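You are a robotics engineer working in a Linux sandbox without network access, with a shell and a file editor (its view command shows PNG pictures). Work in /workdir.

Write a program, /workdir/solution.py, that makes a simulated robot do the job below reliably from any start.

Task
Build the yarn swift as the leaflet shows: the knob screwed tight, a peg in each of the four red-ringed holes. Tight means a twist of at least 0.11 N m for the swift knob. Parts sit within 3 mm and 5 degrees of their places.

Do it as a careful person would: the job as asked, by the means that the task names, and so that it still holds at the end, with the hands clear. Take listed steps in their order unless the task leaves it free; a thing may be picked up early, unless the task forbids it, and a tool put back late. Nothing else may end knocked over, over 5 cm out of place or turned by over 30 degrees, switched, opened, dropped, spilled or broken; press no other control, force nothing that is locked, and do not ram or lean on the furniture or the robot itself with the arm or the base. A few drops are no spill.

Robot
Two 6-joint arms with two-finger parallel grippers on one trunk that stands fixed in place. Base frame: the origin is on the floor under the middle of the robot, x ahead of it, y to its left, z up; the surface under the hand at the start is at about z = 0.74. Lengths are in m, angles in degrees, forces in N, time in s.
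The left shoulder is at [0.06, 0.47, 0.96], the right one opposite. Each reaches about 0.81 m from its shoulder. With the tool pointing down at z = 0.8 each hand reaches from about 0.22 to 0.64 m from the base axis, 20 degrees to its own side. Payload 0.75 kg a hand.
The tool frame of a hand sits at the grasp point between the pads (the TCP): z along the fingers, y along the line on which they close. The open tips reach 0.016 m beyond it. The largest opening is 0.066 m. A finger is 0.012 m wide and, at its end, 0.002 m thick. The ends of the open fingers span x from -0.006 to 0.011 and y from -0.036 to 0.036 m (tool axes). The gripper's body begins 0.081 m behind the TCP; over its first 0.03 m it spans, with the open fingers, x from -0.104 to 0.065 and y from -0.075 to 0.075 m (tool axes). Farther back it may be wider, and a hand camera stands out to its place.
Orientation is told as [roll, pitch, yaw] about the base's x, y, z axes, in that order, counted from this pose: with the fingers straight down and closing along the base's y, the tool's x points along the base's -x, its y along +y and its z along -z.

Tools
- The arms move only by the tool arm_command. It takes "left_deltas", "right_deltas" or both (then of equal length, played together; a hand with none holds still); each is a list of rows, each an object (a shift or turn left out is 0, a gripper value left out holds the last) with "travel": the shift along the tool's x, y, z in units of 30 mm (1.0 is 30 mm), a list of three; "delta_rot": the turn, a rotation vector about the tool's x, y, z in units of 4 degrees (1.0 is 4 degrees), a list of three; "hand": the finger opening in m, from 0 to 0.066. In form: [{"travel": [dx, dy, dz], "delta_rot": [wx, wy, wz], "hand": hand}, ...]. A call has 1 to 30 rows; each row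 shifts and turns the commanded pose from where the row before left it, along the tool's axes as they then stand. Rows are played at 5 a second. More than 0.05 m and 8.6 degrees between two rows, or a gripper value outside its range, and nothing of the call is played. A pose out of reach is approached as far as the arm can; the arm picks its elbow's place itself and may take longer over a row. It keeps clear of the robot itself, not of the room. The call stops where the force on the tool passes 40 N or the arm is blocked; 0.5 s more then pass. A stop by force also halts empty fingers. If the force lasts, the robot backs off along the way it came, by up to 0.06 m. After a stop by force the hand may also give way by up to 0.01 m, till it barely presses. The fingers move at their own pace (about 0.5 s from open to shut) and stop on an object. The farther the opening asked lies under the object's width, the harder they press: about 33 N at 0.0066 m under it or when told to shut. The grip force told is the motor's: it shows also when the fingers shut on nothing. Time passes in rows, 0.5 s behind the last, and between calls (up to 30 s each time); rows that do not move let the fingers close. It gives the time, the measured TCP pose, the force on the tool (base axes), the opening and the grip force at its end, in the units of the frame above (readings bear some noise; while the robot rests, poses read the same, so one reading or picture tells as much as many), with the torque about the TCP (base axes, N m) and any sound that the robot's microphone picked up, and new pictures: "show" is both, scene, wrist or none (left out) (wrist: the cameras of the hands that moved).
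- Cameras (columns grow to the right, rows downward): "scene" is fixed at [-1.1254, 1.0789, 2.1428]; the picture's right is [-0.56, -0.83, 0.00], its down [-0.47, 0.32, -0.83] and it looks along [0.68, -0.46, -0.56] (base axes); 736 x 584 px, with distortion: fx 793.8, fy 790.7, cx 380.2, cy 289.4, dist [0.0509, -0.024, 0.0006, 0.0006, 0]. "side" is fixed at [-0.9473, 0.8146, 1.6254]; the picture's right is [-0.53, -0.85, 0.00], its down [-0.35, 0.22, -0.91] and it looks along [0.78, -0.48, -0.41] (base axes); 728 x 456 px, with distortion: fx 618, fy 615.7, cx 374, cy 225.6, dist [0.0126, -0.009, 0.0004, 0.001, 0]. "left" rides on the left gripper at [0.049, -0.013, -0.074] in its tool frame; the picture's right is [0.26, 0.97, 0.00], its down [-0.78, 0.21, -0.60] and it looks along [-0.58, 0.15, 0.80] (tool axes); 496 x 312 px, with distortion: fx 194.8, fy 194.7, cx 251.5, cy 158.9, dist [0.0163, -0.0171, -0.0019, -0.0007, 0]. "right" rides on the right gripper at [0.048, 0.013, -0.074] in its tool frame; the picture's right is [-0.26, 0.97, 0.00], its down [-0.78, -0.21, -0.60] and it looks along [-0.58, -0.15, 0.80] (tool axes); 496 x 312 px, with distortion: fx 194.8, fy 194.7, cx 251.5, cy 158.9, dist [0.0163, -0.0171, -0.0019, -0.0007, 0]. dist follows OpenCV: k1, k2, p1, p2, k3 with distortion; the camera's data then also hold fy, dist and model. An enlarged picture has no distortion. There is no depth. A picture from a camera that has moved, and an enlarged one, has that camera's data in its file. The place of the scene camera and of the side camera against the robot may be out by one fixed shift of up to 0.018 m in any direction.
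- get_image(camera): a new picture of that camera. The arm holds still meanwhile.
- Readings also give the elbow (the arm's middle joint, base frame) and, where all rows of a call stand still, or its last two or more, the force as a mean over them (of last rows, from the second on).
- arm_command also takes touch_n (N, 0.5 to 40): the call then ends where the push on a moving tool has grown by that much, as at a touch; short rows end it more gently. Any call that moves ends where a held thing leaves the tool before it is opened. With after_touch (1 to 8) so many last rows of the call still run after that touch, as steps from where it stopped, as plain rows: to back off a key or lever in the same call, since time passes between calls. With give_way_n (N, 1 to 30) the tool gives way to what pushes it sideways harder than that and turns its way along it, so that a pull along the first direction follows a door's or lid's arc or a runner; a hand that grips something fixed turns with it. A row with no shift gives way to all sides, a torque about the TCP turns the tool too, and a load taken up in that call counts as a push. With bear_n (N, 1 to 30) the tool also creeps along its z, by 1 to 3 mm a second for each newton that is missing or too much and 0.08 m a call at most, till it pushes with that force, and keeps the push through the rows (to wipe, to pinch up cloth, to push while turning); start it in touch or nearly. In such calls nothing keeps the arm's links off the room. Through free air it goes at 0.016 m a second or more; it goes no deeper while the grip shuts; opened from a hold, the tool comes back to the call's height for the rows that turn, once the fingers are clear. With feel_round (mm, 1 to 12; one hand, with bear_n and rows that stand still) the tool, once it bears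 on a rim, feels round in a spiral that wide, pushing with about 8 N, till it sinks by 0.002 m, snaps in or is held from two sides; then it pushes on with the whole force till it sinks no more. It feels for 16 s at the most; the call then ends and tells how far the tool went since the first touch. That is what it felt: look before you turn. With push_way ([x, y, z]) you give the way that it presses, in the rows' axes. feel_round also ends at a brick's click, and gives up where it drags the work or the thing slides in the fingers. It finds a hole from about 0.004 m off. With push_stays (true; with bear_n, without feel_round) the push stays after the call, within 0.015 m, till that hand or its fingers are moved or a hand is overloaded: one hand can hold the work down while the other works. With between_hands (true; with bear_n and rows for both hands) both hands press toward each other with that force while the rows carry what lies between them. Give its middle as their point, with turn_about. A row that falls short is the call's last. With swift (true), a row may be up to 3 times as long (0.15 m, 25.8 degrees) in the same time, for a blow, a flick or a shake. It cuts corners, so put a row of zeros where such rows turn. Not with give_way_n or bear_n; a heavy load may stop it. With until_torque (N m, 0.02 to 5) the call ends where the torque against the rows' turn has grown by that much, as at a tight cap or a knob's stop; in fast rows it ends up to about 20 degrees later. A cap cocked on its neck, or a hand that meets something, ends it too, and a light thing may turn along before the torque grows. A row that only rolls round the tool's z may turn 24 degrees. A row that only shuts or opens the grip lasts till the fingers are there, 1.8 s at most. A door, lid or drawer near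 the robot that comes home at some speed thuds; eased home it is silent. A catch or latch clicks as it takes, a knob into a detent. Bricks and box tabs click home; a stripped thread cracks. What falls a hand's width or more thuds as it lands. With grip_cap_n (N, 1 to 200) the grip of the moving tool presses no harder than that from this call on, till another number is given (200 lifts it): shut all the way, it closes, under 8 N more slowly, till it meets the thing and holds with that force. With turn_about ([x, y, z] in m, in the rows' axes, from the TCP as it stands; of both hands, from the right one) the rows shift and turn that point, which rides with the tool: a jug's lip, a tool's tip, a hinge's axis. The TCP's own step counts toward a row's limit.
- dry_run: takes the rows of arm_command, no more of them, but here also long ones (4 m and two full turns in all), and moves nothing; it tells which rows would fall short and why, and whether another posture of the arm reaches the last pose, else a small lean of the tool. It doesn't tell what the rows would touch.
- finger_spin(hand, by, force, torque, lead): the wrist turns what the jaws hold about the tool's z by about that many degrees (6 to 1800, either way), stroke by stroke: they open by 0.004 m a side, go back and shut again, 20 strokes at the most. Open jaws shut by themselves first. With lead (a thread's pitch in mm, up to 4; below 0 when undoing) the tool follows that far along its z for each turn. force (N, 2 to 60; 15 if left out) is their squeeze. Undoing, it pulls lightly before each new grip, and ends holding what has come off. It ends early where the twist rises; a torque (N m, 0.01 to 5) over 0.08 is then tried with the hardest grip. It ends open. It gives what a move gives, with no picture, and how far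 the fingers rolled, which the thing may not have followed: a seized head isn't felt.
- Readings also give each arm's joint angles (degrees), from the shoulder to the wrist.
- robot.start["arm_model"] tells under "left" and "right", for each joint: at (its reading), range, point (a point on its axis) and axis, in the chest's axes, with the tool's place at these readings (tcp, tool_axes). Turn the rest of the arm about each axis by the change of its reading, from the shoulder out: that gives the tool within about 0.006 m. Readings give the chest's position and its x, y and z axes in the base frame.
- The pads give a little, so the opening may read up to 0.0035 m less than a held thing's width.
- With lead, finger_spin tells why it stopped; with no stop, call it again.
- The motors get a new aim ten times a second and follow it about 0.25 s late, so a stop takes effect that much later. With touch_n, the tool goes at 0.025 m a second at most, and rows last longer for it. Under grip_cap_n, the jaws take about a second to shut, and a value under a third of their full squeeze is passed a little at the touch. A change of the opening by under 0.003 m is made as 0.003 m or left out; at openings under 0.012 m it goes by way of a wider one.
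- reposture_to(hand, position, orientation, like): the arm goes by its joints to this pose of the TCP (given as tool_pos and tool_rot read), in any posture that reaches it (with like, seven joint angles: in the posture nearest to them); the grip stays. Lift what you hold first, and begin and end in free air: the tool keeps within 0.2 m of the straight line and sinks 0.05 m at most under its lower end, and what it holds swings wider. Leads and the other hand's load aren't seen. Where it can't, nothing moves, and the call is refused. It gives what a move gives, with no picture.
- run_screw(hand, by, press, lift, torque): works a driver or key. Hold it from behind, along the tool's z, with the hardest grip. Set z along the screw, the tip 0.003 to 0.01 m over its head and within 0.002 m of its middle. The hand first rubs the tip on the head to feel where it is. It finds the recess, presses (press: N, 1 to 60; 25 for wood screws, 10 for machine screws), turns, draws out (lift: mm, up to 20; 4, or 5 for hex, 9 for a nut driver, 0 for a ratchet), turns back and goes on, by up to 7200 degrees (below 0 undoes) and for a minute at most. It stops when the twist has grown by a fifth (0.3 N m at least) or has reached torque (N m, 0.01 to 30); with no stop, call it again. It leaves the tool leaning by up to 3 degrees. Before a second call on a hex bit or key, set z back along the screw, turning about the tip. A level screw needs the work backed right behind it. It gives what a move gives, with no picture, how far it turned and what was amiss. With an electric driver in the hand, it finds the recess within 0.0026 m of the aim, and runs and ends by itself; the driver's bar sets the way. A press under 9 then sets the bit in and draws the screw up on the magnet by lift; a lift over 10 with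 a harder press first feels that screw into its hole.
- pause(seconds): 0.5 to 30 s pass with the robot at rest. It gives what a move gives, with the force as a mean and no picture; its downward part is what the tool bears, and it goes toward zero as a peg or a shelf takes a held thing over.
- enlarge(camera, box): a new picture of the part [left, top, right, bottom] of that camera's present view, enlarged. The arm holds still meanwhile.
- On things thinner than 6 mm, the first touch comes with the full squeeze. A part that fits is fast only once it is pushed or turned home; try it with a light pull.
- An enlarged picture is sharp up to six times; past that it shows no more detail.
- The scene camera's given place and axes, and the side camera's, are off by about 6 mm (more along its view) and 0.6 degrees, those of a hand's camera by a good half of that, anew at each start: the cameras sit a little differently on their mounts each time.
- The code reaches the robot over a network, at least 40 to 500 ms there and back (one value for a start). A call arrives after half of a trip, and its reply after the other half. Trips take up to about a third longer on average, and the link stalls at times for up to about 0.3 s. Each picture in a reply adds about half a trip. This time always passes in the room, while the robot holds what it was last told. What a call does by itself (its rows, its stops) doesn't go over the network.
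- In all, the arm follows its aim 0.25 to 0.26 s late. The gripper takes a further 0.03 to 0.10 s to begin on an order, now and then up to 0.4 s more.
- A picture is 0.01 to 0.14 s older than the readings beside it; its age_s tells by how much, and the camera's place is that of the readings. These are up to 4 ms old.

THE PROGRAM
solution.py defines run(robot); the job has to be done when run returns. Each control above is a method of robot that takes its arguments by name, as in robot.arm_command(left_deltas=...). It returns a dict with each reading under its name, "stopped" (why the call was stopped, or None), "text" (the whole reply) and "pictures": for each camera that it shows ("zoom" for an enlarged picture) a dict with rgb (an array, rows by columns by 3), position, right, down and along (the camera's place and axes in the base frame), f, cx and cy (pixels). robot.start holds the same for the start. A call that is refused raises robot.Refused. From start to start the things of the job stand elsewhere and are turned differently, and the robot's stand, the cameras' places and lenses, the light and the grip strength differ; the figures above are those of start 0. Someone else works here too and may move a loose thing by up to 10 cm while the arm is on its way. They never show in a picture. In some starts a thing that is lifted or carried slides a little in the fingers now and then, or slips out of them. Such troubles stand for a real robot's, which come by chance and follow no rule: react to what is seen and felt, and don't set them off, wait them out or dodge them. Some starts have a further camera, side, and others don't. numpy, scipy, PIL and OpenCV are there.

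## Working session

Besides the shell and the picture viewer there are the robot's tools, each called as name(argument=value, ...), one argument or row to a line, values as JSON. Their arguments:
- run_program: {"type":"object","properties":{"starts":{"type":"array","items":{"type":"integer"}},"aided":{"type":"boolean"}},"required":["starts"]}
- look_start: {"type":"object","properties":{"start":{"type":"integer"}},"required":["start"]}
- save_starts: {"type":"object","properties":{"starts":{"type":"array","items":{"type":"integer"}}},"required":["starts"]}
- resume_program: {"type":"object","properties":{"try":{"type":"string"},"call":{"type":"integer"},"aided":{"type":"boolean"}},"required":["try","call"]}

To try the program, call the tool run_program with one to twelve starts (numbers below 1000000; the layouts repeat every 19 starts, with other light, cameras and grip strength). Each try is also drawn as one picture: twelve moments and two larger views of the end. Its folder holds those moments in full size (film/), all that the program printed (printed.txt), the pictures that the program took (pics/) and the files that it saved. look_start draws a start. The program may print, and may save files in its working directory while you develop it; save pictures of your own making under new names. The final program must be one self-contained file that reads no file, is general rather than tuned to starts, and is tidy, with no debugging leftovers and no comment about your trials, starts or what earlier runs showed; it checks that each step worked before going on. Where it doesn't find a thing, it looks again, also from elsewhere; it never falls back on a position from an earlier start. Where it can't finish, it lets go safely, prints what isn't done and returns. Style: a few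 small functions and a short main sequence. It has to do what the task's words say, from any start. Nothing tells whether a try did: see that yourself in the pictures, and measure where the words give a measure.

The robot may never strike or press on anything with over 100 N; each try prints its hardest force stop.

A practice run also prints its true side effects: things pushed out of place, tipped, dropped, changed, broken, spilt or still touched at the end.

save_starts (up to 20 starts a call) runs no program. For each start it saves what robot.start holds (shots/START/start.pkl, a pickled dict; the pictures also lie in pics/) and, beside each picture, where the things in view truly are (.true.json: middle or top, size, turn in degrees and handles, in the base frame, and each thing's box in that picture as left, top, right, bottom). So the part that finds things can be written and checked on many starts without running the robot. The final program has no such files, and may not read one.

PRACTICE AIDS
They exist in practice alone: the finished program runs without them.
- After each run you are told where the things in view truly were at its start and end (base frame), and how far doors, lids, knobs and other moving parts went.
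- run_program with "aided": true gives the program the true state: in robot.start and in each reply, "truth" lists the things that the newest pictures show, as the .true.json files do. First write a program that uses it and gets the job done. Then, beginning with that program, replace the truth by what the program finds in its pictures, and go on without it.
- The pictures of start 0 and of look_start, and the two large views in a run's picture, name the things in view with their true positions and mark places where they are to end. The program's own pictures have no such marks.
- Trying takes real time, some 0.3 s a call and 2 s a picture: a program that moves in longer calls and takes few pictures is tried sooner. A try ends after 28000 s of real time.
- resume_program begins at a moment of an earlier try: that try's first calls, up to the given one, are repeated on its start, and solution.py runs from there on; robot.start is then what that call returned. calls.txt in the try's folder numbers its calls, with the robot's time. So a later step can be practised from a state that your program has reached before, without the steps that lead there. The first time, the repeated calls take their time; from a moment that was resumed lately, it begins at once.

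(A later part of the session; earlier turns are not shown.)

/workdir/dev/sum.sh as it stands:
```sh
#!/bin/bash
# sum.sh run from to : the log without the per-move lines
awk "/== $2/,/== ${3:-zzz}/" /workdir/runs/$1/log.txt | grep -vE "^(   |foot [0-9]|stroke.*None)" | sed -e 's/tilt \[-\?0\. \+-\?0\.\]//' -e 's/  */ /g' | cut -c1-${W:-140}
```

run_program(
  starts=[42,55,45,49,50,40,57,58,60,63,68,72],
)

```text
start 42: the program ran to its end; ended at 1483 s after 917 calls; force stops 0; side effects: none; picture: runs/023_start42/film.png
truly, at the start (base frame, m): swift foot middle [0.53, 0.079, 0.775], turned 148.0 degrees; bearing collar middle [0.58, -0.159, 0.75], turned 157.0 degrees; pale swift arm middle [0.595, 0.382, 0.754], turned -1.0 degrees; dark swift arm middle [0.596, 0.448, 0.754], turned -1.0 degrees; yarn peg middle [0.425, -0.327, 0.803], turned -91.0 degrees; yarn peg middle [0.485, -0.329, 0.803], turned -91.0 degrees; yarn peg middle [0.545, -0.33, 0.803], turned -91.0 degrees; yarn peg middle [0.605, -0.331, 0.803], turned -91.0 degrees; swift knob middle [0.559, -0.239, 0.757], turned 164.0 degrees; peg tray middle [0.516, -0.294, 0.752], turned -91.0 degrees
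truly, at the end (base frame, m): swift foot middle [0.424, -0.028, 0.775], turned 139.0 degrees; bearing collar middle [0.424, -0.028, 0.772], turned -38.0 degrees; pale swift arm middle [0.423, -0.028, 0.79], turned 48.0 degrees; dark swift arm middle [0.423, -0.028, 0.79], turned -41.0 degrees; yarn peg middle [0.537, -0.126, 0.837], turned -5.0 degrees; yarn peg middle [0.524, 0.084, 0.837], turned 81.0 degrees; yarn peg middle [0.31, 0.07, 0.837], turned -178.0 degrees; yarn peg middle [0.323, -0.139, 0.837], turned -124.0 degrees; swift knob middle [0.424, -0.028, 0.811], turned 121.0 degrees; pink napkin middle [0.455, 0.781, 0.76], its own corners [[0.452, 0.769, 0.74], [0.441, 0.727, 0.741], [0.515, 0.724, 0.741], [0.478, 0.856, 0.741]], 20% lying open; long tray middle [0.596, 0.415, 0.745], turned -91.0 degrees; peg tray middle [0.519, -0.294, 0.752], turned -91.0 degrees
Trouble: the foot is not where it was.

start 55: the program ran to its end; ended at 1651 s after 969 calls; force stops 0; side effects: none; picture: runs/023_start55/film.png
truly, at the start (base frame, m): swift foot middle [0.467, -0.004, 0.775], turned 86.0 degrees; bearing collar middle [0.446, -0.324, 0.756], turned 29.0 degrees; pale swift arm middle [0.497, 0.375, 0.754], turned 10.0 degrees; dark swift arm middle [0.486, 0.44, 0.754], turned 10.0 degrees; yarn peg middle [0.33, -0.389, 0.803], turned -81.0 degrees; yarn peg middle [0.389, -0.379, 0.803], turned -81.0 degrees; yarn peg middle [0.449, -0.369, 0.803], turned -81.0 degrees; yarn peg middle [0.508, -0.359, 0.803], turned -81.0 degrees; swift knob middle [0.303, -0.317, 0.757], turned 26.0 degrees; peg tray middle [0.413, -0.339, 0.752], turned -81.0 degrees
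truly, at the end (base frame, m): swift foot middle [0.418, -0.033, 0.775], turned -19.0 degrees; bearing collar middle [0.419, -0.033, 0.772], turned -86.0 degrees; pale swift arm middle [0.418, -0.033, 0.79], turned 71.0 degrees; dark swift arm middle [0.418, -0.033, 0.79], turned -20.0 degrees; yarn peg middle [0.559, -0.084, 0.837], turned 18.0 degrees; yarn peg middle [0.467, 0.109, 0.837], turned 124.0 degrees; yarn peg middle [0.277, 0.017, 0.837], turned -166.0 degrees; yarn peg middle [0.37, -0.175, 0.837], turned -120.0 degrees; swift knob middle [0.418, -0.033, 0.811], turned 12.0 degrees; pink napkin middle [0.355, 0.781, 0.76], its own corners [[0.352, 0.769, 0.74], [0.341, 0.728, 0.741], [0.415, 0.724, 0.741], [0.378, 0.856, 0.741]], 20% lying open; peg tray middle [0.417, -0.339, 0.752], turned -80.0 degrees; long tray middle [0.492, 0.408, 0.745], turned -80.0 degrees; yellow napkin middle [0.545, 0.738, 0.754], its own corners [[0.605, 0.829, 0.752], [0.556, 0.774, 0.741], [0.474, 0.628, 0.742], [0.518, 0.803, 0.741]], 29% lying open
Trouble: the hand cannot get at the part.
Trouble: the hand cannot get at the part.
Trouble: the hand cannot get at the part.
Trouble: the hand cannot get at the part.

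start 45: the program ran to its end; ended at 2146 s after 1286 calls; force stops 0; side effects: none; picture: runs/023_start45/film.png
truly, at the start (base frame, m): swift foot middle [0.349, 0.111, 0.775], turned -53.0 degrees; bearing collar middle [0.394, -0.277, 0.756], turned -44.0 degrees; pale swift arm middle [0.429, 0.39, 0.754], turned 3.0 degrees; dark swift arm middle [0.425, 0.456, 0.754], turned 3.0 degrees; yarn peg middle [0.289, -0.381, 0.803], turned -84.0 degrees; yarn peg middle [0.349, -0.374, 0.803], turned -84.0 degrees; yarn peg middle [0.409, -0.368, 0.803], turned -84.0 degrees; yarn peg middle [0.468, -0.361, 0.803], turned -84.0 degrees; swift knob middle [0.321, -0.16, 0.751], turned 101.0 degrees; peg tray middle [0.375, -0.336, 0.752], turned -84.0 degrees
truly, at the end (base frame, m): swift foot middle [0.414, -0.025, 0.775], turned -34.0 degrees; bearing collar middle [0.414, -0.026, 0.772], turned -92.0 degrees; pale swift arm middle [0.414, -0.025, 0.79], turned -30.0 degrees; dark swift arm middle [0.414, -0.025, 0.79], turned -119.0 degrees; yarn peg middle [0.289, -0.381, 0.803], turned -84.0 degrees; yarn peg middle [0.349, -0.374, 0.803], turned -84.0 degrees; yarn peg middle [0.409, -0.368, 0.803], turned -84.0 degrees; yarn peg middle [0.468, -0.361, 0.803], turned -84.0 degrees; swift knob middle [0.321, -0.16, 0.751], turned 101.0 degrees; long tray middle [0.427, 0.423, 0.745], turned -87.0 degrees; pink napkin middle [0.305, 0.781, 0.76], its own corners [[0.302, 0.769, 0.74], [0.291, 0.728, 0.741], [0.365, 0.724, 0.741], [0.328, 0.856, 0.741]], 20% lying open; peg tray middle [0.375, -0.336, 0.752], turned -84.0 degrees; yellow napkin middle [0.495, 0.738, 0.754], its own corners [[0.555, 0.829, 0.752], [0.506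, 0.774, 0.741], [0.424, 0.628, 0.742], [0.468, 0.803, 0.741]], 29% lying open
Trouble: the arms do not sit in each other.
Trouble: the arms do not sit in each other.
Trouble: the arms do not sit in each other.
Trouble: the arms do not sit in each other.
Trouble: the arms do not sit in each other.
Trouble: the arms do not sit in each other.
Not done: joint, knob, peg 1, peg 2, peg 3, peg 4

start 49: the program ran to its end; ended at 1454 s after 883 calls; force stops 0; side effects: none; picture: runs/023_start49/film.png
truly, at the start (base frame, m): swift foot middle [0.439, 0.066, 0.775], turned 76.0 degrees; bearing collar middle [0.335, -0.347, 0.756], turned -47.0 degrees; pale swift arm middle [0.48, 0.311, 0.754], turned 1.0 degrees; dark swift arm middle [0.478, 0.377, 0.754], turned 1.0 degrees; yarn peg middle [0.316, -0.403, 0.803], turned -99.0 degrees; yarn peg middle [0.375, -0.413, 0.803], turned -99.0 degrees; yarn peg middle [0.434, -0.423, 0.803], turned -99.0 degrees; yarn peg middle [0.494, -0.433, 0.803], turned -99.0 degrees; swift knob middle [0.324, -0.211, 0.751], turned 174.0 degrees; peg tray middle [0.411, -0.383, 0.752], turned -99.0 degrees
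truly, at the end (base frame, m): swift foot middle [0.414, -0.032, 0.775], turned -34.0 degrees; bearing collar middle [0.414, -0.032, 0.772], turned -169.0 degrees; pale swift arm middle [0.414, -0.031, 0.79], turned -36.0 degrees; dark swift arm middle [0.414, -0.032, 0.79], turned -126.0 degrees; yarn peg middle [0.535, -0.121, 0.837], turned 6.0 degrees; yarn peg middle [0.503, 0.089, 0.837], turned 88.0 degrees; yarn peg middle [0.293, 0.058, 0.837], turned 177.0 degrees; yarn peg middle [0.325, -0.153, 0.837], turned -115.0 degrees; swift knob middle [0.414, -0.032, 0.811], turned 92.0 degrees; pink napkin middle [0.355, 0.731, 0.76], its own corners [[0.352, 0.719, 0.74], [0.341, 0.678, 0.741], [0.415, 0.674, 0.741], [0.378, 0.806, 0.741]], 20% lying open; peg tray middle [0.421, -0.382, 0.752], turned -100.0 degrees; yellow napkin middle [0.545, 0.688, 0.754], its own corners [[0.605, 0.779, 0.752], [0.556, 0.724, 0.741], [0.474, 0.578, 0.742], [0.518, 0.753, 0.741]], 29% lying open; long tray middle [0.479, 0.344, 0.745], turned -89.0 degrees

start 50: the program ran to its end; ended at 1539 s after 821 calls; force stops 0; side effects: none; picture: runs/023_start50/film.png
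truly, at the start (base frame, m): swift foot middle [0.424, -0.012, 0.775], turned -54.0 degrees; bearing collar middle [0.415, -0.248, 0.75], turned -120.0 degrees; pale swift arm middle [0.484, 0.353, 0.754], turned 6.0 degrees; dark swift arm middle [0.478, 0.418, 0.754], turned 6.0 degrees; yarn peg middle [0.32, -0.424, 0.803], turned -94.0 degrees; yarn peg middle [0.379, -0.429, 0.803], turned -94.0 degrees; yarn peg middle [0.439, -0.433, 0.803], turned -94.0 degrees; yarn peg middle [0.499, -0.437, 0.803], turned -94.0 degrees; swift knob middle [0.325, -0.346, 0.757], turned -66.0 degrees; peg tray middle [0.412, -0.396, 0.752], turned -94.0 degrees; long tray middle [0.481, 0.385, 0.745], turned -84.0 degrees
truly, at the end (base frame, m): swift foot middle [0.417, -0.031, 0.775], turned -146.0 degrees; bearing collar middle [0.417, -0.03, 0.772], turned -164.0 degrees; pale swift arm middle [0.417, -0.03, 0.79], turned -53.0 degrees; dark swift arm middle [0.417, -0.03, 0.79], turned -144.0 degrees; yarn peg middle [0.507, -0.15, 0.837], turned -19.0 degrees; yarn peg middle [0.538, 0.058, 0.837], turned 73.0 degrees; yarn peg middle [0.327, 0.09, 0.837], turned 162.0 degrees; yarn peg middle [0.295, -0.118, 0.837], turned -142.0 degrees; swift knob middle [0.417, -0.031, 0.811], turned -168.0 degrees; pink napkin middle [0.355, 0.731, 0.76], its own corners [[0.352, 0.719, 0.74], [0.341, 0.678, 0.741], [0.415, 0.674, 0.741], [0.378, 0.806, 0.741]], 20% lying open; peg tray middle [0.42, -0.395, 0.752], turned -94.0 degrees; long tray middle [0.481, 0.385, 0.745], turned -84.0 degrees; yellow napkin middle [0.544, 0.688, 0.754], its own corners [[0.605, 0.779, 0.752], [0.556, 0.724, 0.741], [0.474, 0.579, 0.742], [0.518, 0.753, 0.741]], 29% lying open

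start 40: the program ran to its end; ended at 1716 s after 894 calls; force stops 0; side effects: none; picture: runs/023_start40/film.png
truly, at the start (base frame, m): swift foot middle [0.507, 0.005, 0.775], turned -70.0 degrees; bearing collar middle [0.513, -0.29, 0.75], turned 127.0 degrees; pale swift arm middle [0.589, 0.271, 0.754], turned -5.0 degrees; dark swift arm middle [0.595, 0.336, 0.754], turned -5.0 degrees; yarn peg middle [0.437, -0.479, 0.803], turned -82.0 degrees; yarn peg middle [0.496, -0.47, 0.803], turned -82.0 degrees; yarn peg middle [0.556, -0.461, 0.803], turned -82.0 degrees; yarn peg middle [0.615, -0.453, 0.803], turned -82.0 degrees; swift knob middle [0.446, -0.288, 0.751], turned -78.0 degrees; peg tray middle [0.521, -0.431, 0.752], turned -82.0 degrees; long tray middle [0.592, 0.303, 0.745], turned -95.0 degrees
truly, at the end (base frame, m): swift foot middle [0.419, -0.026, 0.775], turned 160.0 degrees; bearing collar middle [0.42, -0.026, 0.772], turned 142.0 degrees; pale swift arm middle [0.419, -0.026, 0.79], turned -110.0 degrees; dark swift arm middle [0.419, -0.026, 0.79], turned 160.0 degrees; yarn peg middle [0.56, -0.078, 0.837], turned 14.0 degrees; yarn peg middle [0.471, 0.115, 0.837], turned 104.0 degrees; yarn peg middle [0.278, 0.026, 0.837], turned -167.0 degrees; yarn peg middle [0.367, -0.167, 0.837], turned -122.0 degrees; swift knob middle [0.419, -0.026, 0.811], turned 140.0 degrees; pink napkin middle [0.455, 0.681, 0.76], its own corners [[0.452, 0.669, 0.74], [0.441, 0.627, 0.741], [0.515, 0.624, 0.741], [0.478, 0.756, 0.741]], 20% lying open; peg tray middle [0.522, -0.433, 0.752], turned -81.0 degrees; yellow napkin middle [0.645, 0.638, 0.754], its own corners [[0.705, 0.728, 0.752], [0.656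, 0.674, 0.741], [0.574, 0.528, 0.742], [0.618, 0.703, 0.741]], 29% lying open

start 57: the program ran to its end; ended at 1425 s after 824 calls; force stops 0; side effects: none; picture: runs/023_start57/film.png
truly, at the start (base frame, m): swift foot middle [0.417, 0.089, 0.775], turned -92.0 degrees; bearing collar middle [0.508, -0.151, 0.75], turned -64.0 degrees; pale swift arm middle [0.531, 0.391, 0.754], turned 10.0 degrees; dark swift arm middle [0.52, 0.456, 0.754], turned 10.0 degrees; yarn peg middle [0.381, -0.359, 0.803], turned -86.0 degrees; yarn peg middle [0.441, -0.355, 0.803], turned -86.0 degrees; yarn peg middle [0.501, -0.351, 0.803], turned -86.0 degrees; yarn peg middle [0.561, -0.347, 0.803], turned -86.0 degrees; swift knob middle [0.408, -0.162, 0.751], turned 153.0 degrees; peg tray middle [0.469, -0.318, 0.752], turned -86.0 degrees
truly, at the end (base frame, m): swift foot middle [0.417, -0.026, 0.775], turned 176.0 degrees; bearing collar middle [0.418, -0.026, 0.772], turned 62.0 degrees; pale swift arm middle [0.417, -0.026, 0.79], turned -16.0 degrees; dark swift arm middle [0.417, -0.026, 0.79], turned -107.0 degrees; yarn peg middle [0.373, -0.169, 0.837], turned -73.0 degrees; yarn peg middle [0.562, -0.068, 0.837], turned 20.0 degrees; yarn peg middle [0.462, 0.118, 0.837], turned 107.0 degrees; yarn peg middle [0.273, 0.016, 0.837], turned 175.0 degrees; swift knob middle [0.417, -0.026, 0.811], turned 152.0 degrees; long tray middle [0.525, 0.424, 0.745], turned -80.0 degrees; peg tray middle [0.472, -0.319, 0.752], turned -86.0 degrees; yellow napkin middle [0.594, 0.738, 0.754], its own corners [[0.655, 0.829, 0.752], [0.606, 0.774, 0.741], [0.524, 0.629, 0.742], [0.568, 0.803, 0.741]], 29% lying open

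start 58: the program ran to its end; ended at 1364 s after 795 calls; force stops 0; side effects: none; picture: runs/023_start58/film.png
truly, at the start (base frame, m): swift foot middle [0.507, 0.117, 0.775], turned -79.0 degrees; bearing collar middle [0.531, -0.304, 0.756], turned -66.0 degrees; pale swift arm middle [0.551, 0.409, 0.754], turned 6.0 degrees; dark swift arm middle [0.545, 0.475, 0.754], turned 6.0 degrees; yarn peg middle [0.392, -0.366, 0.803], turned -86.0 degrees; yarn peg middle [0.452, -0.361, 0.803], turned -86.0 degrees; yarn peg middle [0.511, -0.357, 0.803], turned -86.0 degrees; yarn peg middle [0.571, -0.353, 0.803], turned -86.0 degrees; swift knob middle [0.529, -0.174, 0.751], turned 52.0 degrees
truly, at the end (base frame, m): swift foot middle [0.415, -0.03, 0.775], turned -63.0 degrees; bearing collar middle [0.416, -0.03, 0.772], turned 172.0 degrees; pale swift arm middle [0.415, -0.03, 0.79], turned 27.0 degrees; dark swift arm middle [0.415, -0.03, 0.79], turned -62.0 degrees; yarn peg middle [0.486, -0.162, 0.837], turned -24.0 degrees; yarn peg middle [0.55, 0.037, 0.837], turned 68.0 degrees; yarn peg middle [0.345, 0.103, 0.837], turned 157.0 degrees; yarn peg middle [0.281, -0.097, 0.837], turned -147.0 degrees; swift knob middle [0.415, -0.03, 0.811], turned 26.0 degrees; long tray middle [0.548, 0.442, 0.745], turned -84.0 degrees; peg tray middle [0.484, -0.322, 0.752], turned -85.0 degrees; yellow napkin middle [0.595, 0.738, 0.754], its own corners [[0.655, 0.829, 0.752], [0.606, 0.774, 0.741], [0.524, 0.628, 0.742], [0.568, 0.803, 0.741]], 29% lying open

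start 60: the program ran to its end; ended at 1295 s after 822 calls; force stops 0; side effects: none; picture: runs/023_start60/film.png
truly, at the start (base frame, m): swift foot middle [0.477, 0.052, 0.775], turned 68.0 degrees; bearing collar middle [0.489, -0.165, 0.75], turned 176.0 degrees; pale swift arm middle [0.533, 0.367, 0.754], turned 1.0 degrees; dark swift arm middle [0.532, 0.433, 0.754], turned 1.0 degrees; yarn peg middle [0.366, -0.358, 0.803], turned -85.0 degrees; yarn peg middle [0.426, -0.353, 0.803], turned -85.0 degrees; yarn peg middle [0.486, -0.348, 0.803], turned -85.0 degrees; yarn peg middle [0.546, -0.343, 0.803], turned -85.0 degrees; swift knob middle [0.463, -0.288, 0.757], turned -100.0 degrees; peg tray middle [0.453, -0.316, 0.752], turned -85.0 degrees
truly, at the end (base frame, m): swift foot middle [0.412, -0.025, 0.775], turned -8.0 degrees; bearing collar middle [0.412, -0.025, 0.772], turned -139.0 degrees; pale swift arm middle [0.411, -0.025, 0.79], turned -102.0 degrees; dark swift arm middle [0.411, -0.025, 0.79], turned 167.0 degrees; yarn peg middle [0.558, -0.058, 0.837], turned 21.0 degrees; yarn peg middle [0.444, 0.122, 0.837], turned 111.0 degrees; yarn peg middle [0.265, 0.008, 0.837], turned -160.0 degrees; yarn peg middle [0.379, -0.172, 0.837], turned -97.0 degrees; swift knob middle [0.412, -0.025, 0.811], turned -47.0 degrees; pink napkin middle [0.405, 0.781, 0.76], its own corners [[0.402, 0.769, 0.74], [0.391, 0.728, 0.741], [0.465, 0.724, 0.741], [0.428, 0.856, 0.741]], 20% lying open; peg tray middle [0.456, -0.314, 0.752], turned -85.0 degrees; long tray middle [0.533, 0.4, 0.745], turned -89.0 degrees; yellow napkin middle [0.594, 0.738, 0.754], its own corners [[0.655, 0.829, 0.752], [0.606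, 0.774, 0.741], [0.524, 0.629, 0.742], [0.568, 0.803, 0.741]], 29% lying open

start 63: the program ran to its end; ended at 1393 s after 836 calls; force stops 0; side effects: none; picture: runs/023_start63/film.png
truly, at the start (base frame, m): swift foot middle [0.515, 0.048, 0.775], turned -54.0 degrees; bearing collar middle [0.515, -0.204, 0.75], turned 86.0 degrees; pale swift arm middle [0.582, 0.36, 0.754], turned -6.0 degrees; dark swift arm middle [0.588, 0.426, 0.754], turned -6.0 degrees; yarn peg middle [0.441, -0.391, 0.803], turned -84.0 degrees; yarn peg middle [0.5, -0.385, 0.803], turned -84.0 degrees; yarn peg middle [0.56, -0.378, 0.803], turned -84.0 degrees; yarn peg middle [0.619, -0.371, 0.803], turned -84.0 degrees; swift knob middle [0.483, -0.289, 0.757], turned 35.0 degrees; peg tray middle [0.526, -0.346, 0.752], turned -84.0 degrees
truly, at the end (base frame, m): swift foot middle [0.423, -0.03, 0.775], turned -38.0 degrees; bearing collar middle [0.423, -0.03, 0.772], turned -114.0 degrees; pale swift arm middle [0.422, -0.029, 0.79], turned 52.0 degrees; dark swift arm middle [0.422, -0.029, 0.79], turned -37.0 degrees; yarn peg middle [0.543, -0.12, 0.837], turned -2.0 degrees; yarn peg middle [0.514, 0.089, 0.837], turned 85.0 degrees; yarn peg middle [0.302, 0.061, 0.837], turned 177.0 degrees; yarn peg middle [0.33, -0.148, 0.837], turned -135.0 degrees; swift knob middle [0.423, -0.03, 0.811], turned 167.0 degrees; pink napkin middle [0.455, 0.731, 0.76], its own corners [[0.452, 0.719, 0.74], [0.441, 0.677, 0.741], [0.515, 0.674, 0.741], [0.478, 0.806, 0.741]], 20% lying open; peg tray middle [0.529, -0.346, 0.752], turned -83.0 degrees; long tray middle [0.585, 0.393, 0.745], turned -96.0 degrees
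Trouble: the knob is not where it was.

start 68: the program ran to its end; ended at 2028 s after 1015 calls; force stops 0; side effects: none; picture: runs/023_start68/film.png
truly, at the start (base frame, m): swift foot middle [0.439, 0.066, 0.775], turned 76.0 degrees; bearing collar middle [0.335, -0.346, 0.756], turned -47.0 degrees; pale swift arm middle [0.479, 0.311, 0.754], turned 1.0 degrees; dark swift arm middle [0.478, 0.377, 0.754], turned 1.0 degrees; yarn peg middle [0.316, -0.403, 0.803], turned -99.0 degrees; yarn peg middle [0.375, -0.413, 0.803], turned -99.0 degrees; yarn peg middle [0.435, -0.423, 0.803], turned -99.0 degrees; yarn peg middle [0.494, -0.432, 0.803], turned -99.0 degrees; swift knob middle [0.324, -0.211, 0.751], turned 174.0 degrees; peg tray middle [0.411, -0.383, 0.752], turned -99.0 degrees; long tray middle [0.479, 0.344, 0.745], turned -89.0 degrees
truly, at the end (base frame, m): swift foot middle [0.424, -0.031, 0.775], turned 6.0 degrees; bearing collar middle [0.424, -0.031, 0.772], turned -117.0 degrees; pale swift arm middle [0.424, -0.031, 0.79], turned 7.0 degrees; dark swift arm middle [0.424, -0.031, 0.79], turned -84.0 degrees; yarn peg middle [0.44, -0.18, 0.837], turned -50.0 degrees; yarn peg middle [0.573, -0.014, 0.837], turned 40.0 degrees; yarn peg middle [0.408, 0.119, 0.837], turned 84.0 degrees; yarn peg middle [0.275, -0.048, 0.837], turned -164.0 degrees; swift knob middle [0.424, -0.031, 0.811], turned 152.0 degrees; pink napkin middle [0.355, 0.731, 0.76], its own corners [[0.352, 0.719, 0.74], [0.341, 0.678, 0.741], [0.415, 0.674, 0.741], [0.378, 0.806, 0.741]], 20% lying open; peg tray middle [0.419, -0.382, 0.752], turned -99.0 degrees; long tray middle [0.479, 0.344, 0.745], turned -89.0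 degrees; yellow napkin middle [0.544, 0.688, 0.754], its own corners [[0.605, 0.779, 0.752], [0.556, 0.724, 0.741], [0.474, 0.579, 0.742], [0.518, 0.753, 0.741]], 29% lying open
Trouble: the foot has gone out of sight.
Trouble: the foot is not where it was.

start 72: the program ran to its end; ended at 1570 s after 853 calls; force stops 0; side effects: none; picture: runs/023_start72/film.png
truly, at the start (base frame, m): swift foot middle [0.521, 0.031, 0.775], turned 170.0 degrees; bearing collar middle [0.394, -0.243, 0.75], turned 74.0 degrees; pale swift arm middle [0.521, 0.35, 0.754], turned -3.0 degrees; dark swift arm middle [0.524, 0.416, 0.754], turned -3.0 degrees; yarn peg middle [0.372, -0.432, 0.803], turned -90.0 degrees; yarn peg middle [0.432, -0.431, 0.803], turned -90.0 degrees; yarn peg middle [0.492, -0.431, 0.803], turned -90.0 degrees; yarn peg middle [0.552, -0.431, 0.803], turned -90.0 degrees; swift knob middle [0.452, -0.251, 0.751], turned 66.0 degrees; peg tray middle [0.461, -0.396, 0.752], turned -90.0 degrees; long tray middle [0.522, 0.383, 0.745], turned -93.0 degrees
truly, at the end (base frame, m): swift foot middle [0.422, -0.032, 0.775], turned 138.0 degrees; bearing collar middle [0.422, -0.032, 0.772], turned -143.0 degrees; pale swift arm middle [0.422, -0.032, 0.79], turned 47.0 degrees; dark swift arm middle [0.422, -0.032, 0.79], turned -42.0 degrees; yarn peg middle [0.533, -0.133, 0.837], turned 0.0 degrees; yarn peg middle [0.523, 0.079, 0.837], turned 94.0 degrees; yarn peg middle [0.311, 0.069, 0.837], turned 170.0 degrees; yarn peg middle [0.32, -0.142, 0.837], turned -138.0 degrees; swift knob middle [0.422, -0.032, 0.811], turned 101.0 degrees; pink napkin middle [0.405, 0.731, 0.76], its own corners [[0.402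, 0.719, 0.74], [0.391, 0.677, 0.741], [0.465, 0.674, 0.741], [0.428, 0.806, 0.741]], 20% lying open; peg tray middle [0.464, -0.396, 0.752], turned -90.0 degrees; long tray middle [0.522, 0.383, 0.745], turned -93.0 degrees; yellow napkin middle [0.595, 0.688, 0.754], its own corners [[0.655, 0.779, 0.752], [0.606, 0.724, 0.741], [0.524, 0.578, 0.742], [0.568, 0.753, 0.741]], 29% lying open
```

```bash
cd /workdir; W=110 dev/sum.sh 023_start45 "dark arm" | head -32; echo; grep -h PRESS runs/02[23]_start*/log.txt | paste - - | head -30 | tr -s ' \t' ' ' | sed 's/PRESS//g' | paste - - - - 
```

```text
== dark arm 325.5 229.2 322
lying pale arm 0.66 0.7 [418.6 -27.3 782. ] yaw -11.3 tilt [ 0. -0.]
foot at 0.9 0.89 [419. -27.9 740. ] yaw -35.6 [ 0.8 -0.1 0. ]
find dark arm 0.34 [368.5 443.4 744. ] yaw -0.0 
find dark arm 0.57 [433.9 457.9 744. ] yaw 1.5 
lying dark arm 0.54 0.87 [431.6 456.9 743.3] yaw 1.7 tilt [0.1 0. ]
lying dark arm 0.55 0.86 [431.3 456.6 743.7] yaw 1.7 tilt [0.1 0. ]
held dark arm 0.55 0.91 [0.37 0.75 0.02] [-0. 0.12 0.01] [-17.9 0.8 25.4]
held dark arm 0.52 0.88 [ 0.19 0.01 -0.02] [-0. 0.05 -0.02] [-18.1 0.8 25.5]
foot at 0.26 0.16 [419. -27.9 740. ] yaw -35.3 [0. 0. 0.]
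held dark arm 0.45 0.72 [ 0.19 -0.51 1.25] [ 0. 0. -0.17] [-18.6 0.3 24.3]
SEAT dark arm nudge 0 left -0.7 0.6 off [-1.61 -3.66] F 2.3
== joint 454.8 229.2 459
lying swift 0.69 0.69 [420.7 -24. 781.9] yaw -9.7 
foot at 0.04 0.58 [420.7 -24. 740. ] yaw -33.4 [0. 0. 0.]
PRESS 4.3 6.8
SQUARE 0.0274
lying swift 0.67 0.67 [420.7 -24.3 781.8] yaw -9.9 tilt [-0.1 -0. ]
foot at 0.04 0.56 [420.7 -24.4 740. ] yaw -33.4 [ 0. -0.1 0. ]
PRESS 4.5 5.6
SQUARE 0.0274
lying swift 0.65 0.61 [420.4 -24. 781.7] yaw -10.4 tilt [-0.1 -0. ]
foot at 0.03 0.56 [420.4 -24.4 740. ] yaw -33.5 [ 0. -0.4 0. ]
PRESS 4.5 6.0
SQUARE 0.0274
TROUBLE the arms do not sit in each other 735.1
lying swift 0.69 0.68 [420.7 -24.3 781.7] yaw -11.3 tilt [-0.1 0. ]
foot at 0.0 0.56 [420.6 -24.4 740. ] yaw -33.4 [-0.1 -0.1 0. ]
PRESS 4.5 6.5
SQUARE 0.0274
lying swift 0.65 0.68 [419.9 -24.6 781.6] yaw -12.3 tilt [-0.1 0. ]
foot at 0.02 0.53 [419.6 -24.6 740. ] yaw -33.4 [-0.3 0. 0. ]

 -1.2 7.3  -1.2 7.9	 -0.9 6.4  -0.7 5.3	 0.2 8.5  0.3 6.2	 0.2 9.2  0.3 6.4
 -0.8 7.5  -0.8 8.6	 0.0 9.8  0.3 5.4	 0.3 7.0  6.7 5.6	 0.3 6.3  0.3 6.5
 3.2 6.7  3.2 6.5	 -0.7 7.7  -0.8 8.4	 -1.1 7.0  -1.0 10.9	 -0.8 7.7  -0.8 7.0
 -1.3 7.7  -0.9 5.5	 4.3 6.8  4.5 5.6	 4.5 6.0  4.5 6.5	 4.8 8.0  4.5 6.6
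 4.7 5.7  4.5 6.8	 4.5 7.0  4.7 5.5	 4.6 5.2  4.6 7.7	 4.3 8.7  4.4 5.8
 4.4 7.2  4.6 7.3	 4.6 8.5  4.6 6.0	 -0.2 7.6  -0.4 6.5	 3.8 5.8  4.0 6.5
 2.5 5.1  2.3 5.6	 -0.2 9.0  -0.2 9.6	 2.2 6.0  2.1 6.9	 1.6 9.7  1.4 6.3
 1.5 6.7  1.4 5.1	 -1.5 5.3  6.7 8.3		
```

```bash
cd /workdir && for s in 57 60; do echo "-- $s"; W=110 dev/sum.sh 023_start$s "knob" | grep -E "^(==|by|foot at|lying swift|creep|stroke)" | cut -c1-80; done
```

```text
-- 57
== knob 497.4 565.5 560
lying swift 0.67 0.59 [422.9 -26.6 782. ] yaw -12.4 tilt [-0.1 -0. ]
foot at 0.07 0.64 [423. -27.1 740. ] yaw -33.2 [ 0.1 -0.5 0. ]
lying swift 0.57 0.6 [426. -25.3 781.9] yaw 31.7 tilt [0.1 0.1]
foot at 0.07 0.41 [424.7 -26.2 740. ] yaw 147.2 [-1.3 -0.9 0. ]
foot at 0.53 0.62 [422.7 -26.7 739.9] yaw 147.0 [-2. -0.5 -0.1]
stroke [415.9 -27.8 820.1] yaw -11.5 tilt [0.1 0.3] -0.24 0.0302 68 stopped in r
creep 0.23
creep 0.24
creep 0.2
creep 0.56
== peg 1 497.4 828.7 833
lying swift 0.62 0.62 [415.9 -25.1 781.8] yaw -25.3 tilt [0.1 0.1]
foot at 0.07 0.66 [414.8 -26.3 740. ] yaw 85.8 tilt [ 0. -0.] [-1.1 -1.2 0. ]
by 21.1
lying swift 0.68 0.5 [414.2 -30.2 781.9] yaw -92.8 tilt [ 0. -0.]
foot at 0.28 0.28 [414.3 -30.4 740. ] yaw -94.0 [ 0.1 -0.2 0. ]
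by -1.1
== peg 2 497.4 961.9 946
lying swift 0.71 0.56 [414.6 -27.1 781.9] yaw -92.2 tilt [-0. -0.1]
foot at 0.5 0.5 [414.7 -27. 740. ] yaw -94.0 [0.1 0.1 0. ]
by -91.9
lying swift 0.68 0.45 [414.3 -25.1 781.9] yaw -93.3 tilt [0.1 0.2]
foot at 0.6 0.6 [415. -25.8 740. ] yaw -4.3 [ 0.7 -0.7 0. ]
by -1.1
== peg 3 497.4 1115.1 1085
lying swift 0.69 0.54 [415.6 -26.3 781.8] yaw 175.7 tilt [0.1 0.1]
foot at 0.51 0.51 [415.2 -26.3 740. ] yaw 175.7 [-0.4 0. 0. ]
by -90.0
lying swift 0.68 0.53 [414.3 -25.6 781.8] yaw 176.0 tilt [0.1 0.1]
foot at 0.5 0.5 [414.9 -25.9 740. ] yaw -94.2 [ 0.6 -0.3 0. ]
by -0.3
== peg 4 497.4 1267.4 1223
lying swift 0.66 0.6 [414.4 -25.8 781.7] yaw 86.0 tilt [0.1 0.1]
foot at 0.44 0.44 [415. -26. 740.] yaw 85.8 [ 0.6 -0.2 0. ]
by -90.2
lying swift 0.65 0.51 [415.4 -26. 781.7] yaw 85.5 tilt [0.1 0.1]
foot at 0.51 0.51 [415.3 -25.9 740. ] yaw 175.6 [-0.1 0.1 0. ]
by 0.1
-- 60
== knob 458.6 519.1 498
lying swift 0.69 0.57 [428.8 -30. 781.9] yaw -11.5 tilt [-0.1 0. ]
foot at 0.05 0.49 [429.2 -30.8 740. ] yaw -34.9 [ 0.4 -0.8 0. ]
foot at 0.35 0.42 [428.2 -30.4 739.9] yaw -34.4 tilt [ 0. -0.] [-1. 0.4 -0.1]
stroke [423.8 -28.9 816.2] yaw -80.2 tilt [0.5 0.1] -0.18 0.0298 132 stopped in 
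creep 0.12
creep 0.15
creep 0.14
creep 0.08
creep 0.11
creep 0.08
creep 0.06
creep 0.09
creep 0.12
creep 0.15
creep 0.18
creep 0.12
stroke [421.8 -27.7 822.1] yaw -32.4 tilt [0.6 0. ] -0.18 0.0301 84 stopped in r
creep 0.07
creep 0.22
creep 0.31
== peg 1 458.6 747.0 785
lying swift 0.69 0.51 [418.8 -25.9 781.8] yaw 43.8 tilt [0. 0.1]
foot at 0.05 0.54 [418.2 -26.7 740. ] yaw 171.9 [-0.6 -0.8 0. ]
by 38.1
lying swift 0.7 0.48 [418.8 -25.9 781.8] yaw -7.1 tilt [0.1 0.2]
foot at 0.59 0.59 [418.7 -25.7 740. ] yaw -8.1 [-0.1 0.2 0. ]
by -1.0
== peg 2 458.6 871.2 907
lying swift 0.71 0.45 [418.2 -26.4 781.7] yaw -6.4 tilt [0.2 0.2]
foot at 0.49 0.49 [418.1 -25.9 740. ] yaw -8.0 [-0.1 0.5 0. ]
by -91.5
lying swift 0.66 0.4 [418.2 -26. 781.7] yaw -10.9 tilt [-0.1 -0. ]
foot at 0.41 0.41 [418.4 -25.8 740. ] yaw 81.7 [0.2 0.2 0. ]
by 2.6
== peg 3 458.6 1005.8 1031
lying swift 0.67 0.48 [418.8 -24.9 781.8] yaw -101.0 tilt [-0.1 0. ]
foot at 0.49 0.49 [418.9 -25.3 740. ] yaw -98.0 [ 0.1 -0.4 0. ]
by -87.0
lying swift 0.63 0.36 [418.3 -27.1 781.8] yaw -98.1 tilt [-0.1 -0. ]
foot at 0.51 0.51 [418.6 -26.9 740. ] yaw -8.0 [0.3 0.2 0. ]
by 0.0
== peg 4 458.6 1147.6 1162
lying swift 0.63 0.44 [418.8 -27.3 781.8] yaw -99.8 tilt [-0.1 0. ]
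foot at 0.53 0.53 [418.7 -27.2 740. ] yaw -8.0 [-0.1 0.1 0. ]
by -88.2
lying swift 0.64 0.41 [417.9 -25.1 781.8] yaw 169.5 tilt [-0.1 -0. ]
foot at 0.35 0.35 [418.4 -25.3 740. ] yaw -98.2 [ 0.5 -0.2 0. ]
by 2.3
```

```bash
cd /workdir && awk '/== peg 4/,0' runs/023_start57/log.txt | awk '/^racked/,0' | sed -e 's/  */ /g' -e 's/lag \(\[[^]]*\]\) \[[^]]*\]/lag \1/' -e 's/tilt \[[^]]*\]//' | cut -c1-135 | tail -42
```

```text
 r 41 1376.4 at [262.5 -17.2 897.9] yaw -4.4  lag [-2.6 -2.5 -4.7] F [-0.5, -0.1, 1.7] open 0.0146 
 r 2 1377.8 at [262.6 -16.7 884.9] yaw -4.4  lag [-2.5 -2. -2.7] F [-0.3, 0.5, 1.8] open 0.0146 
held peg 0.51 0.8 [-0.46 0.23 0.08] [ 0. 0. -0.] [15.5 1.5 57.8]
ring 0.29 [270.9 15.7 797.7] yaw -4.5 
 r 1 1379.4 at [268.8 2.5 880.8] yaw -4.9  lag [-1.6 -5.2 -6.8] F [-1.9, -7.5, -0.2] open 0.0146 
 r 1 1380.7 at [269. 11.2 879.5] yaw -4.7  lag [-2.3 -5.4 -8. ] F [-2.4, -7.9, 0.3] open 0.0146 
 r 1 1381.9 at [270.4 15.6 880.2] yaw -4.7  lag [-1.7 -3.9 -7.3] F [-2.7, -7.5, 0.0] open 0.0146 
 r 1 1383.2 at [269.1 16.9 876.8] yaw -4.5  lag [-2.7 -2. -5.1] F [1.2, 1.7, 2.6] open 0.0146 
 r 1 1384.4 at [268.6 15.6 874.5] yaw -4.5  lag [-4. -1.3 -7.4] F [0.9, 3.0, 1.2] open 0.0146 
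 r 1 1385.7 at [269.8 14.8 873.9] yaw -4.3  lag [-4.2 -1.3 -7.9] F [1.4, 3.9, 0.8] open 0.0146 
 r 1 1386.9 at [270.2 14. 869.8] yaw -4.6  lag [-3.8 -2.1 -7.9] F [1.0, 3.8, 1.2] open 0.0146 
 r 1 1388.2 at [270.7 14.5 868.5] yaw -4.7  lag [-3.2 -2. -6.2] F [0.3, 1.7, 2.0] open 0.0146 
 r 1 1389.4 at [270.4 14.4 867.3] yaw -4.7  lag [-3. -2.1 -4.6] F [0.4, 0.7, 2.6] open 0.0146 
 r 1 1390.7 at [270.4 14.3 865.5] yaw -4.7  lag [-2.7 -2.3 -4. ] F [-0.2, 1.6, 2.0] open 0.0146 
 r 1 1391.9 at [271. 13.5 863.3] yaw -4.7  lag [-1.7 -3.1 -4.1] F [-0.7, -2.7, 1.2] open 0.0146 
 r 1 1393.2 at [270.8 13.3 861.3] yaw -4.6  lag [-0.9 -4.2 -6.1] F [-0.8, -5.6, -0.1] open 0.0146 
 r 1 1394.4 at [269.7 13.4 859.4] yaw -4.5  lag [-1.2 -5.3 -8. ] F [-2.3, -6.4, 0.4] open 0.0146 
 r 1 1395.7 at [270.1 14.9 859.6] yaw -4.6  lag [-0.9 -5. -7.9] F [-2.7, -7.5, -0.2] open 0.0146 
 r 1 1397.0 at [268.8 15.2 859. ] yaw -4.8  lag [-2.1 -4.6 -6.4] F [-2.1, -3.7, 0.9] open 0.0146 
 r 1 1398.2 at [269.3 17.6 857.9] yaw -4.4  lag [-2.8 -1.8 -7.6] F [0.4, -0.3, 1.2] open 0.0146 
 r 1 1399.5 at [268.8 14.4 854.1] yaw -4.4  lag [ -3.9 -2.5 -11.3] F [2.2, 4.7, -0.5] open 0.0146 
 r 1 1400.7 at [268.7 14.1 852.9] yaw -4.3  lag [ -4. -2.8 -10.5] F [1.8, 4.1, 0.0] open 0.0146 
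 r 1 1402.0 at [268.7 14.1 852.8] yaw -4.3  lag [-4. -2.8 -8.6] F [0.4, 1.2, 0.4] open 0.0146 
 r 1 1403.2 at [268.6 14.2 851.2] yaw -4.3  lag [-4.1 -2.7 -8.3] F [1.9, 3.5, 0.6] open 0.0146 
 r 1 1404.5 at [268.6 14.2 850.2] yaw -4.2  lag [-4. -2.7 -7.3] F [1.0, 2.5, 1.4] open 0.0146 
 r 1 1405.7 at [268.7 14.5 850. ] yaw -4.2  lag [-3.9 -2.4 -5.5] F [1.3, 1.6, 1.3] open 0.0146 
 r 1 1407.0 at [269.1 15. 849.3] yaw -4.1  lag [-3.5 -1.9 -4.2] F [-0.1, 0.3, 1.4] open 0.0146 
 r 1 1408.2 at [269. 14.9 847. ] yaw -4.3  lag [-3.6 -2. -4.5] F [-0.6, 0.6, 2.1] open 0.0146 
 r 1 1409.5 at [269. 14.6 844.5] yaw -4.3  lag [-3.6 -2.3 -5. ] F [-1.9, -1.3, 1.9] open 0.0146 
 r 1 1410.7 at [269.1 15.2 843.5] yaw -4.3  lag [-3.6 -1.7 -4. ] F [-0.6, 0.8, 2.4] open 0.0146 
 r 1 1412.0 at [269.1 15.6 842. ] yaw -4.3  lag [-3.6 -1.3 -3.5] F [0.1, 0.9, 2.8] open 0.0146 
 r 1 1413.2 at [269. 15.7 840.5] yaw -4.2  lag [-3.7 -1.1 -3. ] F [0.3, 1.2, 2.5] open 0.0146 
 r 1 1414.5 at [269.4 15.5 839. ] yaw -4.3  lag [-3.3 -1.3 -2.5] F [0.8, 0.7, 3.1] open 0.0146 
held peg 0.51 0.7 [-0.11 -0.37 0.01] [-0.41 0. -0. ] [15.6 1.1 57.7]
ring 0.25 [267.1 16.5 793.3] yaw -4.1 
SEAT peg 0 left -0.5 off [-1.99 -0.14] F 3.1 [270.3 15.3 797.7] yaw -4.5 
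 r 0 1416.0 at [270.2 14.6 836.1] yaw -4.7  lag [-2.5 -2.3 -5.3] F [-0.9, -2.3, 1.4] open 0.0296 
 r 1 1417.3 at [269.7 14.8 836.3] yaw -4.7  lag [ -2.9 -6.8 -21.7] F [1.5, 4.0, -2.3] open 0.0296 
 r 9 1420.2 at [269.7 15.5 885.3] yaw -5.2  lag [ -2.8 -6. -22.7] F [0.5, 1.0, -4.2] open 0.0296 
ring 0.56 [270.3 16.3 797.7] yaw -4.5 
 r 4 1422.2 at [269.8 19.6 967.9] yaw -4.6  lag [ -2.7 -2. -22.1] F [0.1, -0.4, -3.4] open 0.0656 
END 1389
```

```bash
cd /workdir && grep -h "SEAT peg" runs/02[23]_start*/log.txt | sed -e 's/\[ */[/g' -e 's/  */ /g' | awk '{print $3,$5,$7,$8}' | tr -d '[]' | awk '{printf "%s/%.0f/%.1f,%.1f  ", $1*1000,$2,$3,$4} END{print ""}'; W=150 dev/sum.sh 023_start55 "knob" "peg 1" | grep -E "^(grip|TROUBLE|SEAT|held|creep|stroke|lying knob)" | cut -c1-120
```

```text
0/-0/-2.8,0.2  0/-1/-1.4,0.1  0/-2/-2.1,0.8  0/-0/-2.1,0.8  0/-1/-3.0,0.3  0/-0/-2.0,0.2  0/-1/-3.0,0.4  0/0/-2.0,0.3  0/-0/-2.8,1.1  0/-0/-2.2,-0.1  0/-1/-2.2,-0.1  0/-1/-2.2,-0.1  0/-1/-3.1,0.6  0/-0/-2.2,0.5  0/-0/-1.4,-0.1  0/-0/-2.1,0.6  0/-0/-1.4,-0.1  0/-0/-2.0,-0.2  0/0/-3.0,-0.3  0/7/-8.4,0.9  -1.5/0/-3.4,1.1  0/-1/-1.4,0.2  0/-2/-2.8,0.1  0/-0/2.1,0.6  0/-0/-1.4,0.1  0/-0/-1.4,0.0  0/-1/-1.9,0.6  0/-0/-3.6,-0.5  0/-1/-2.2,-0.1  0/-1/-3.1,0.3  0/-1/-2.2,0.2  0/0/-0.9,-0.4  0/-1/-2.2,0.2  0/1/-3.5,0.8  0/-0/-2.8,0.2  0/0/-2.1,0.8  0/-1/-2.8,0.2  0/0/-2.1,0.9  0/3/-5.6,1.0  -1.5/0/-1.4,0.2  0/0/-2.8,0.4  0/-1/-1.4,0.2  0/-1/-2.8,0.4  0/0/-2.2,0.3  0/-1/-1.4,-0.3  0/-2/-2.2,0.3  0/-1/-1.4,-0.2  0/0/-2.2,0.2  0/-0/-0.4,0.9  0/-1/-2.2,0.2  0/-1/-2.2,0.3  0/-1/-3.0,0.9  0/-2/-1.0,-0.1  0/0/-2.0,-0.1  0/-0/-2.0,-0.1  0/0/-2.2,0.1  0/-1/-1.4,-0.3  0/-0/-2.2,0.1  0/-1/-2.2,0.1  0/-0/-2.0,-0.2  0/-0/-2.1,0.6  0/-1/2.0,0.3  0/-2/-0.2,1.0  0/-1/-2.8,0.3  0/-1/-1.4,0.2  0/-0/-2.2,-0.5  0/-2/-1.4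,0.2  0/-2/-2.0,0.2  0/-0/-2.0,0.2  0/-1/-2.0,0.2  0/-1/-2.0,0.2  0/0/-1.4,0.1  0/0/-4.2,0.2  0/-1/-2.8,0.2  0/-0/-1.4,0.1  
lying knob 0.94 0.84 [ 307.4 -318.3 744.1] yaw 0.0 
grip [ 307.4 -318.3 766.6] yaw 31.6 0.0
TROUBLE the hand cannot get at the part 601.3
lying knob 0.97 0.84 [ 307.4 -318.3 743.5] yaw 0.0 
grip [ 307.4 -318.3 766. ] yaw 31.5 0.0
TROUBLE the hand cannot get at the part 633.8
lying knob 0.96 0.86 [ 307.8 -318. 743.6] yaw 0.0 
grip [ 307.8 -318. 766.1] yaw 31.6 0.0
TROUBLE the hand cannot get at the part 666.4
lying knob 0.95 0.86 [ 307.6 -318.3 744. ] yaw 0.1 
grip [ 307.6 -318.3 766.5] yaw 31.5 0.0
TROUBLE the hand cannot get at the part 698.9
lying knob 0.95 0.83 [ 307.4 -318.4 744.3] yaw 0.0 
grip [ 307.4 -318.4 766.8] yaw -8.5 tilt [-9.8 1.5] 0.2
lying knob 0.97 0.76 [ 308.6 -317.4 743.3] yaw -8.6 
held knob 0.61 0.83 [1.4 0.23 0.64] [-0. 0. -0.] [ 2.3 0.2 22.1]
held knob 0.61 0.76 [0.01 0.17 0.02] [-0. 0. -0.] [ 2.3 0.4 22.1]
held knob 0.56 0.67 [-0.09 0.1 0.13] [-0. 0. -0.] [ 2.4 0.5 21.9]
SEAT knob nudge 0 left 6.4 6.5 off [0.85 0.64] F 6.1
stroke [416.3 -25.3 821.1] yaw -32.1 tilt [0.6 0.3] -0.18 0.0299 85 stopped in row 20 (right hand): the torque grew by t
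creep 0.2
creep 0.2
creep 0.52
```

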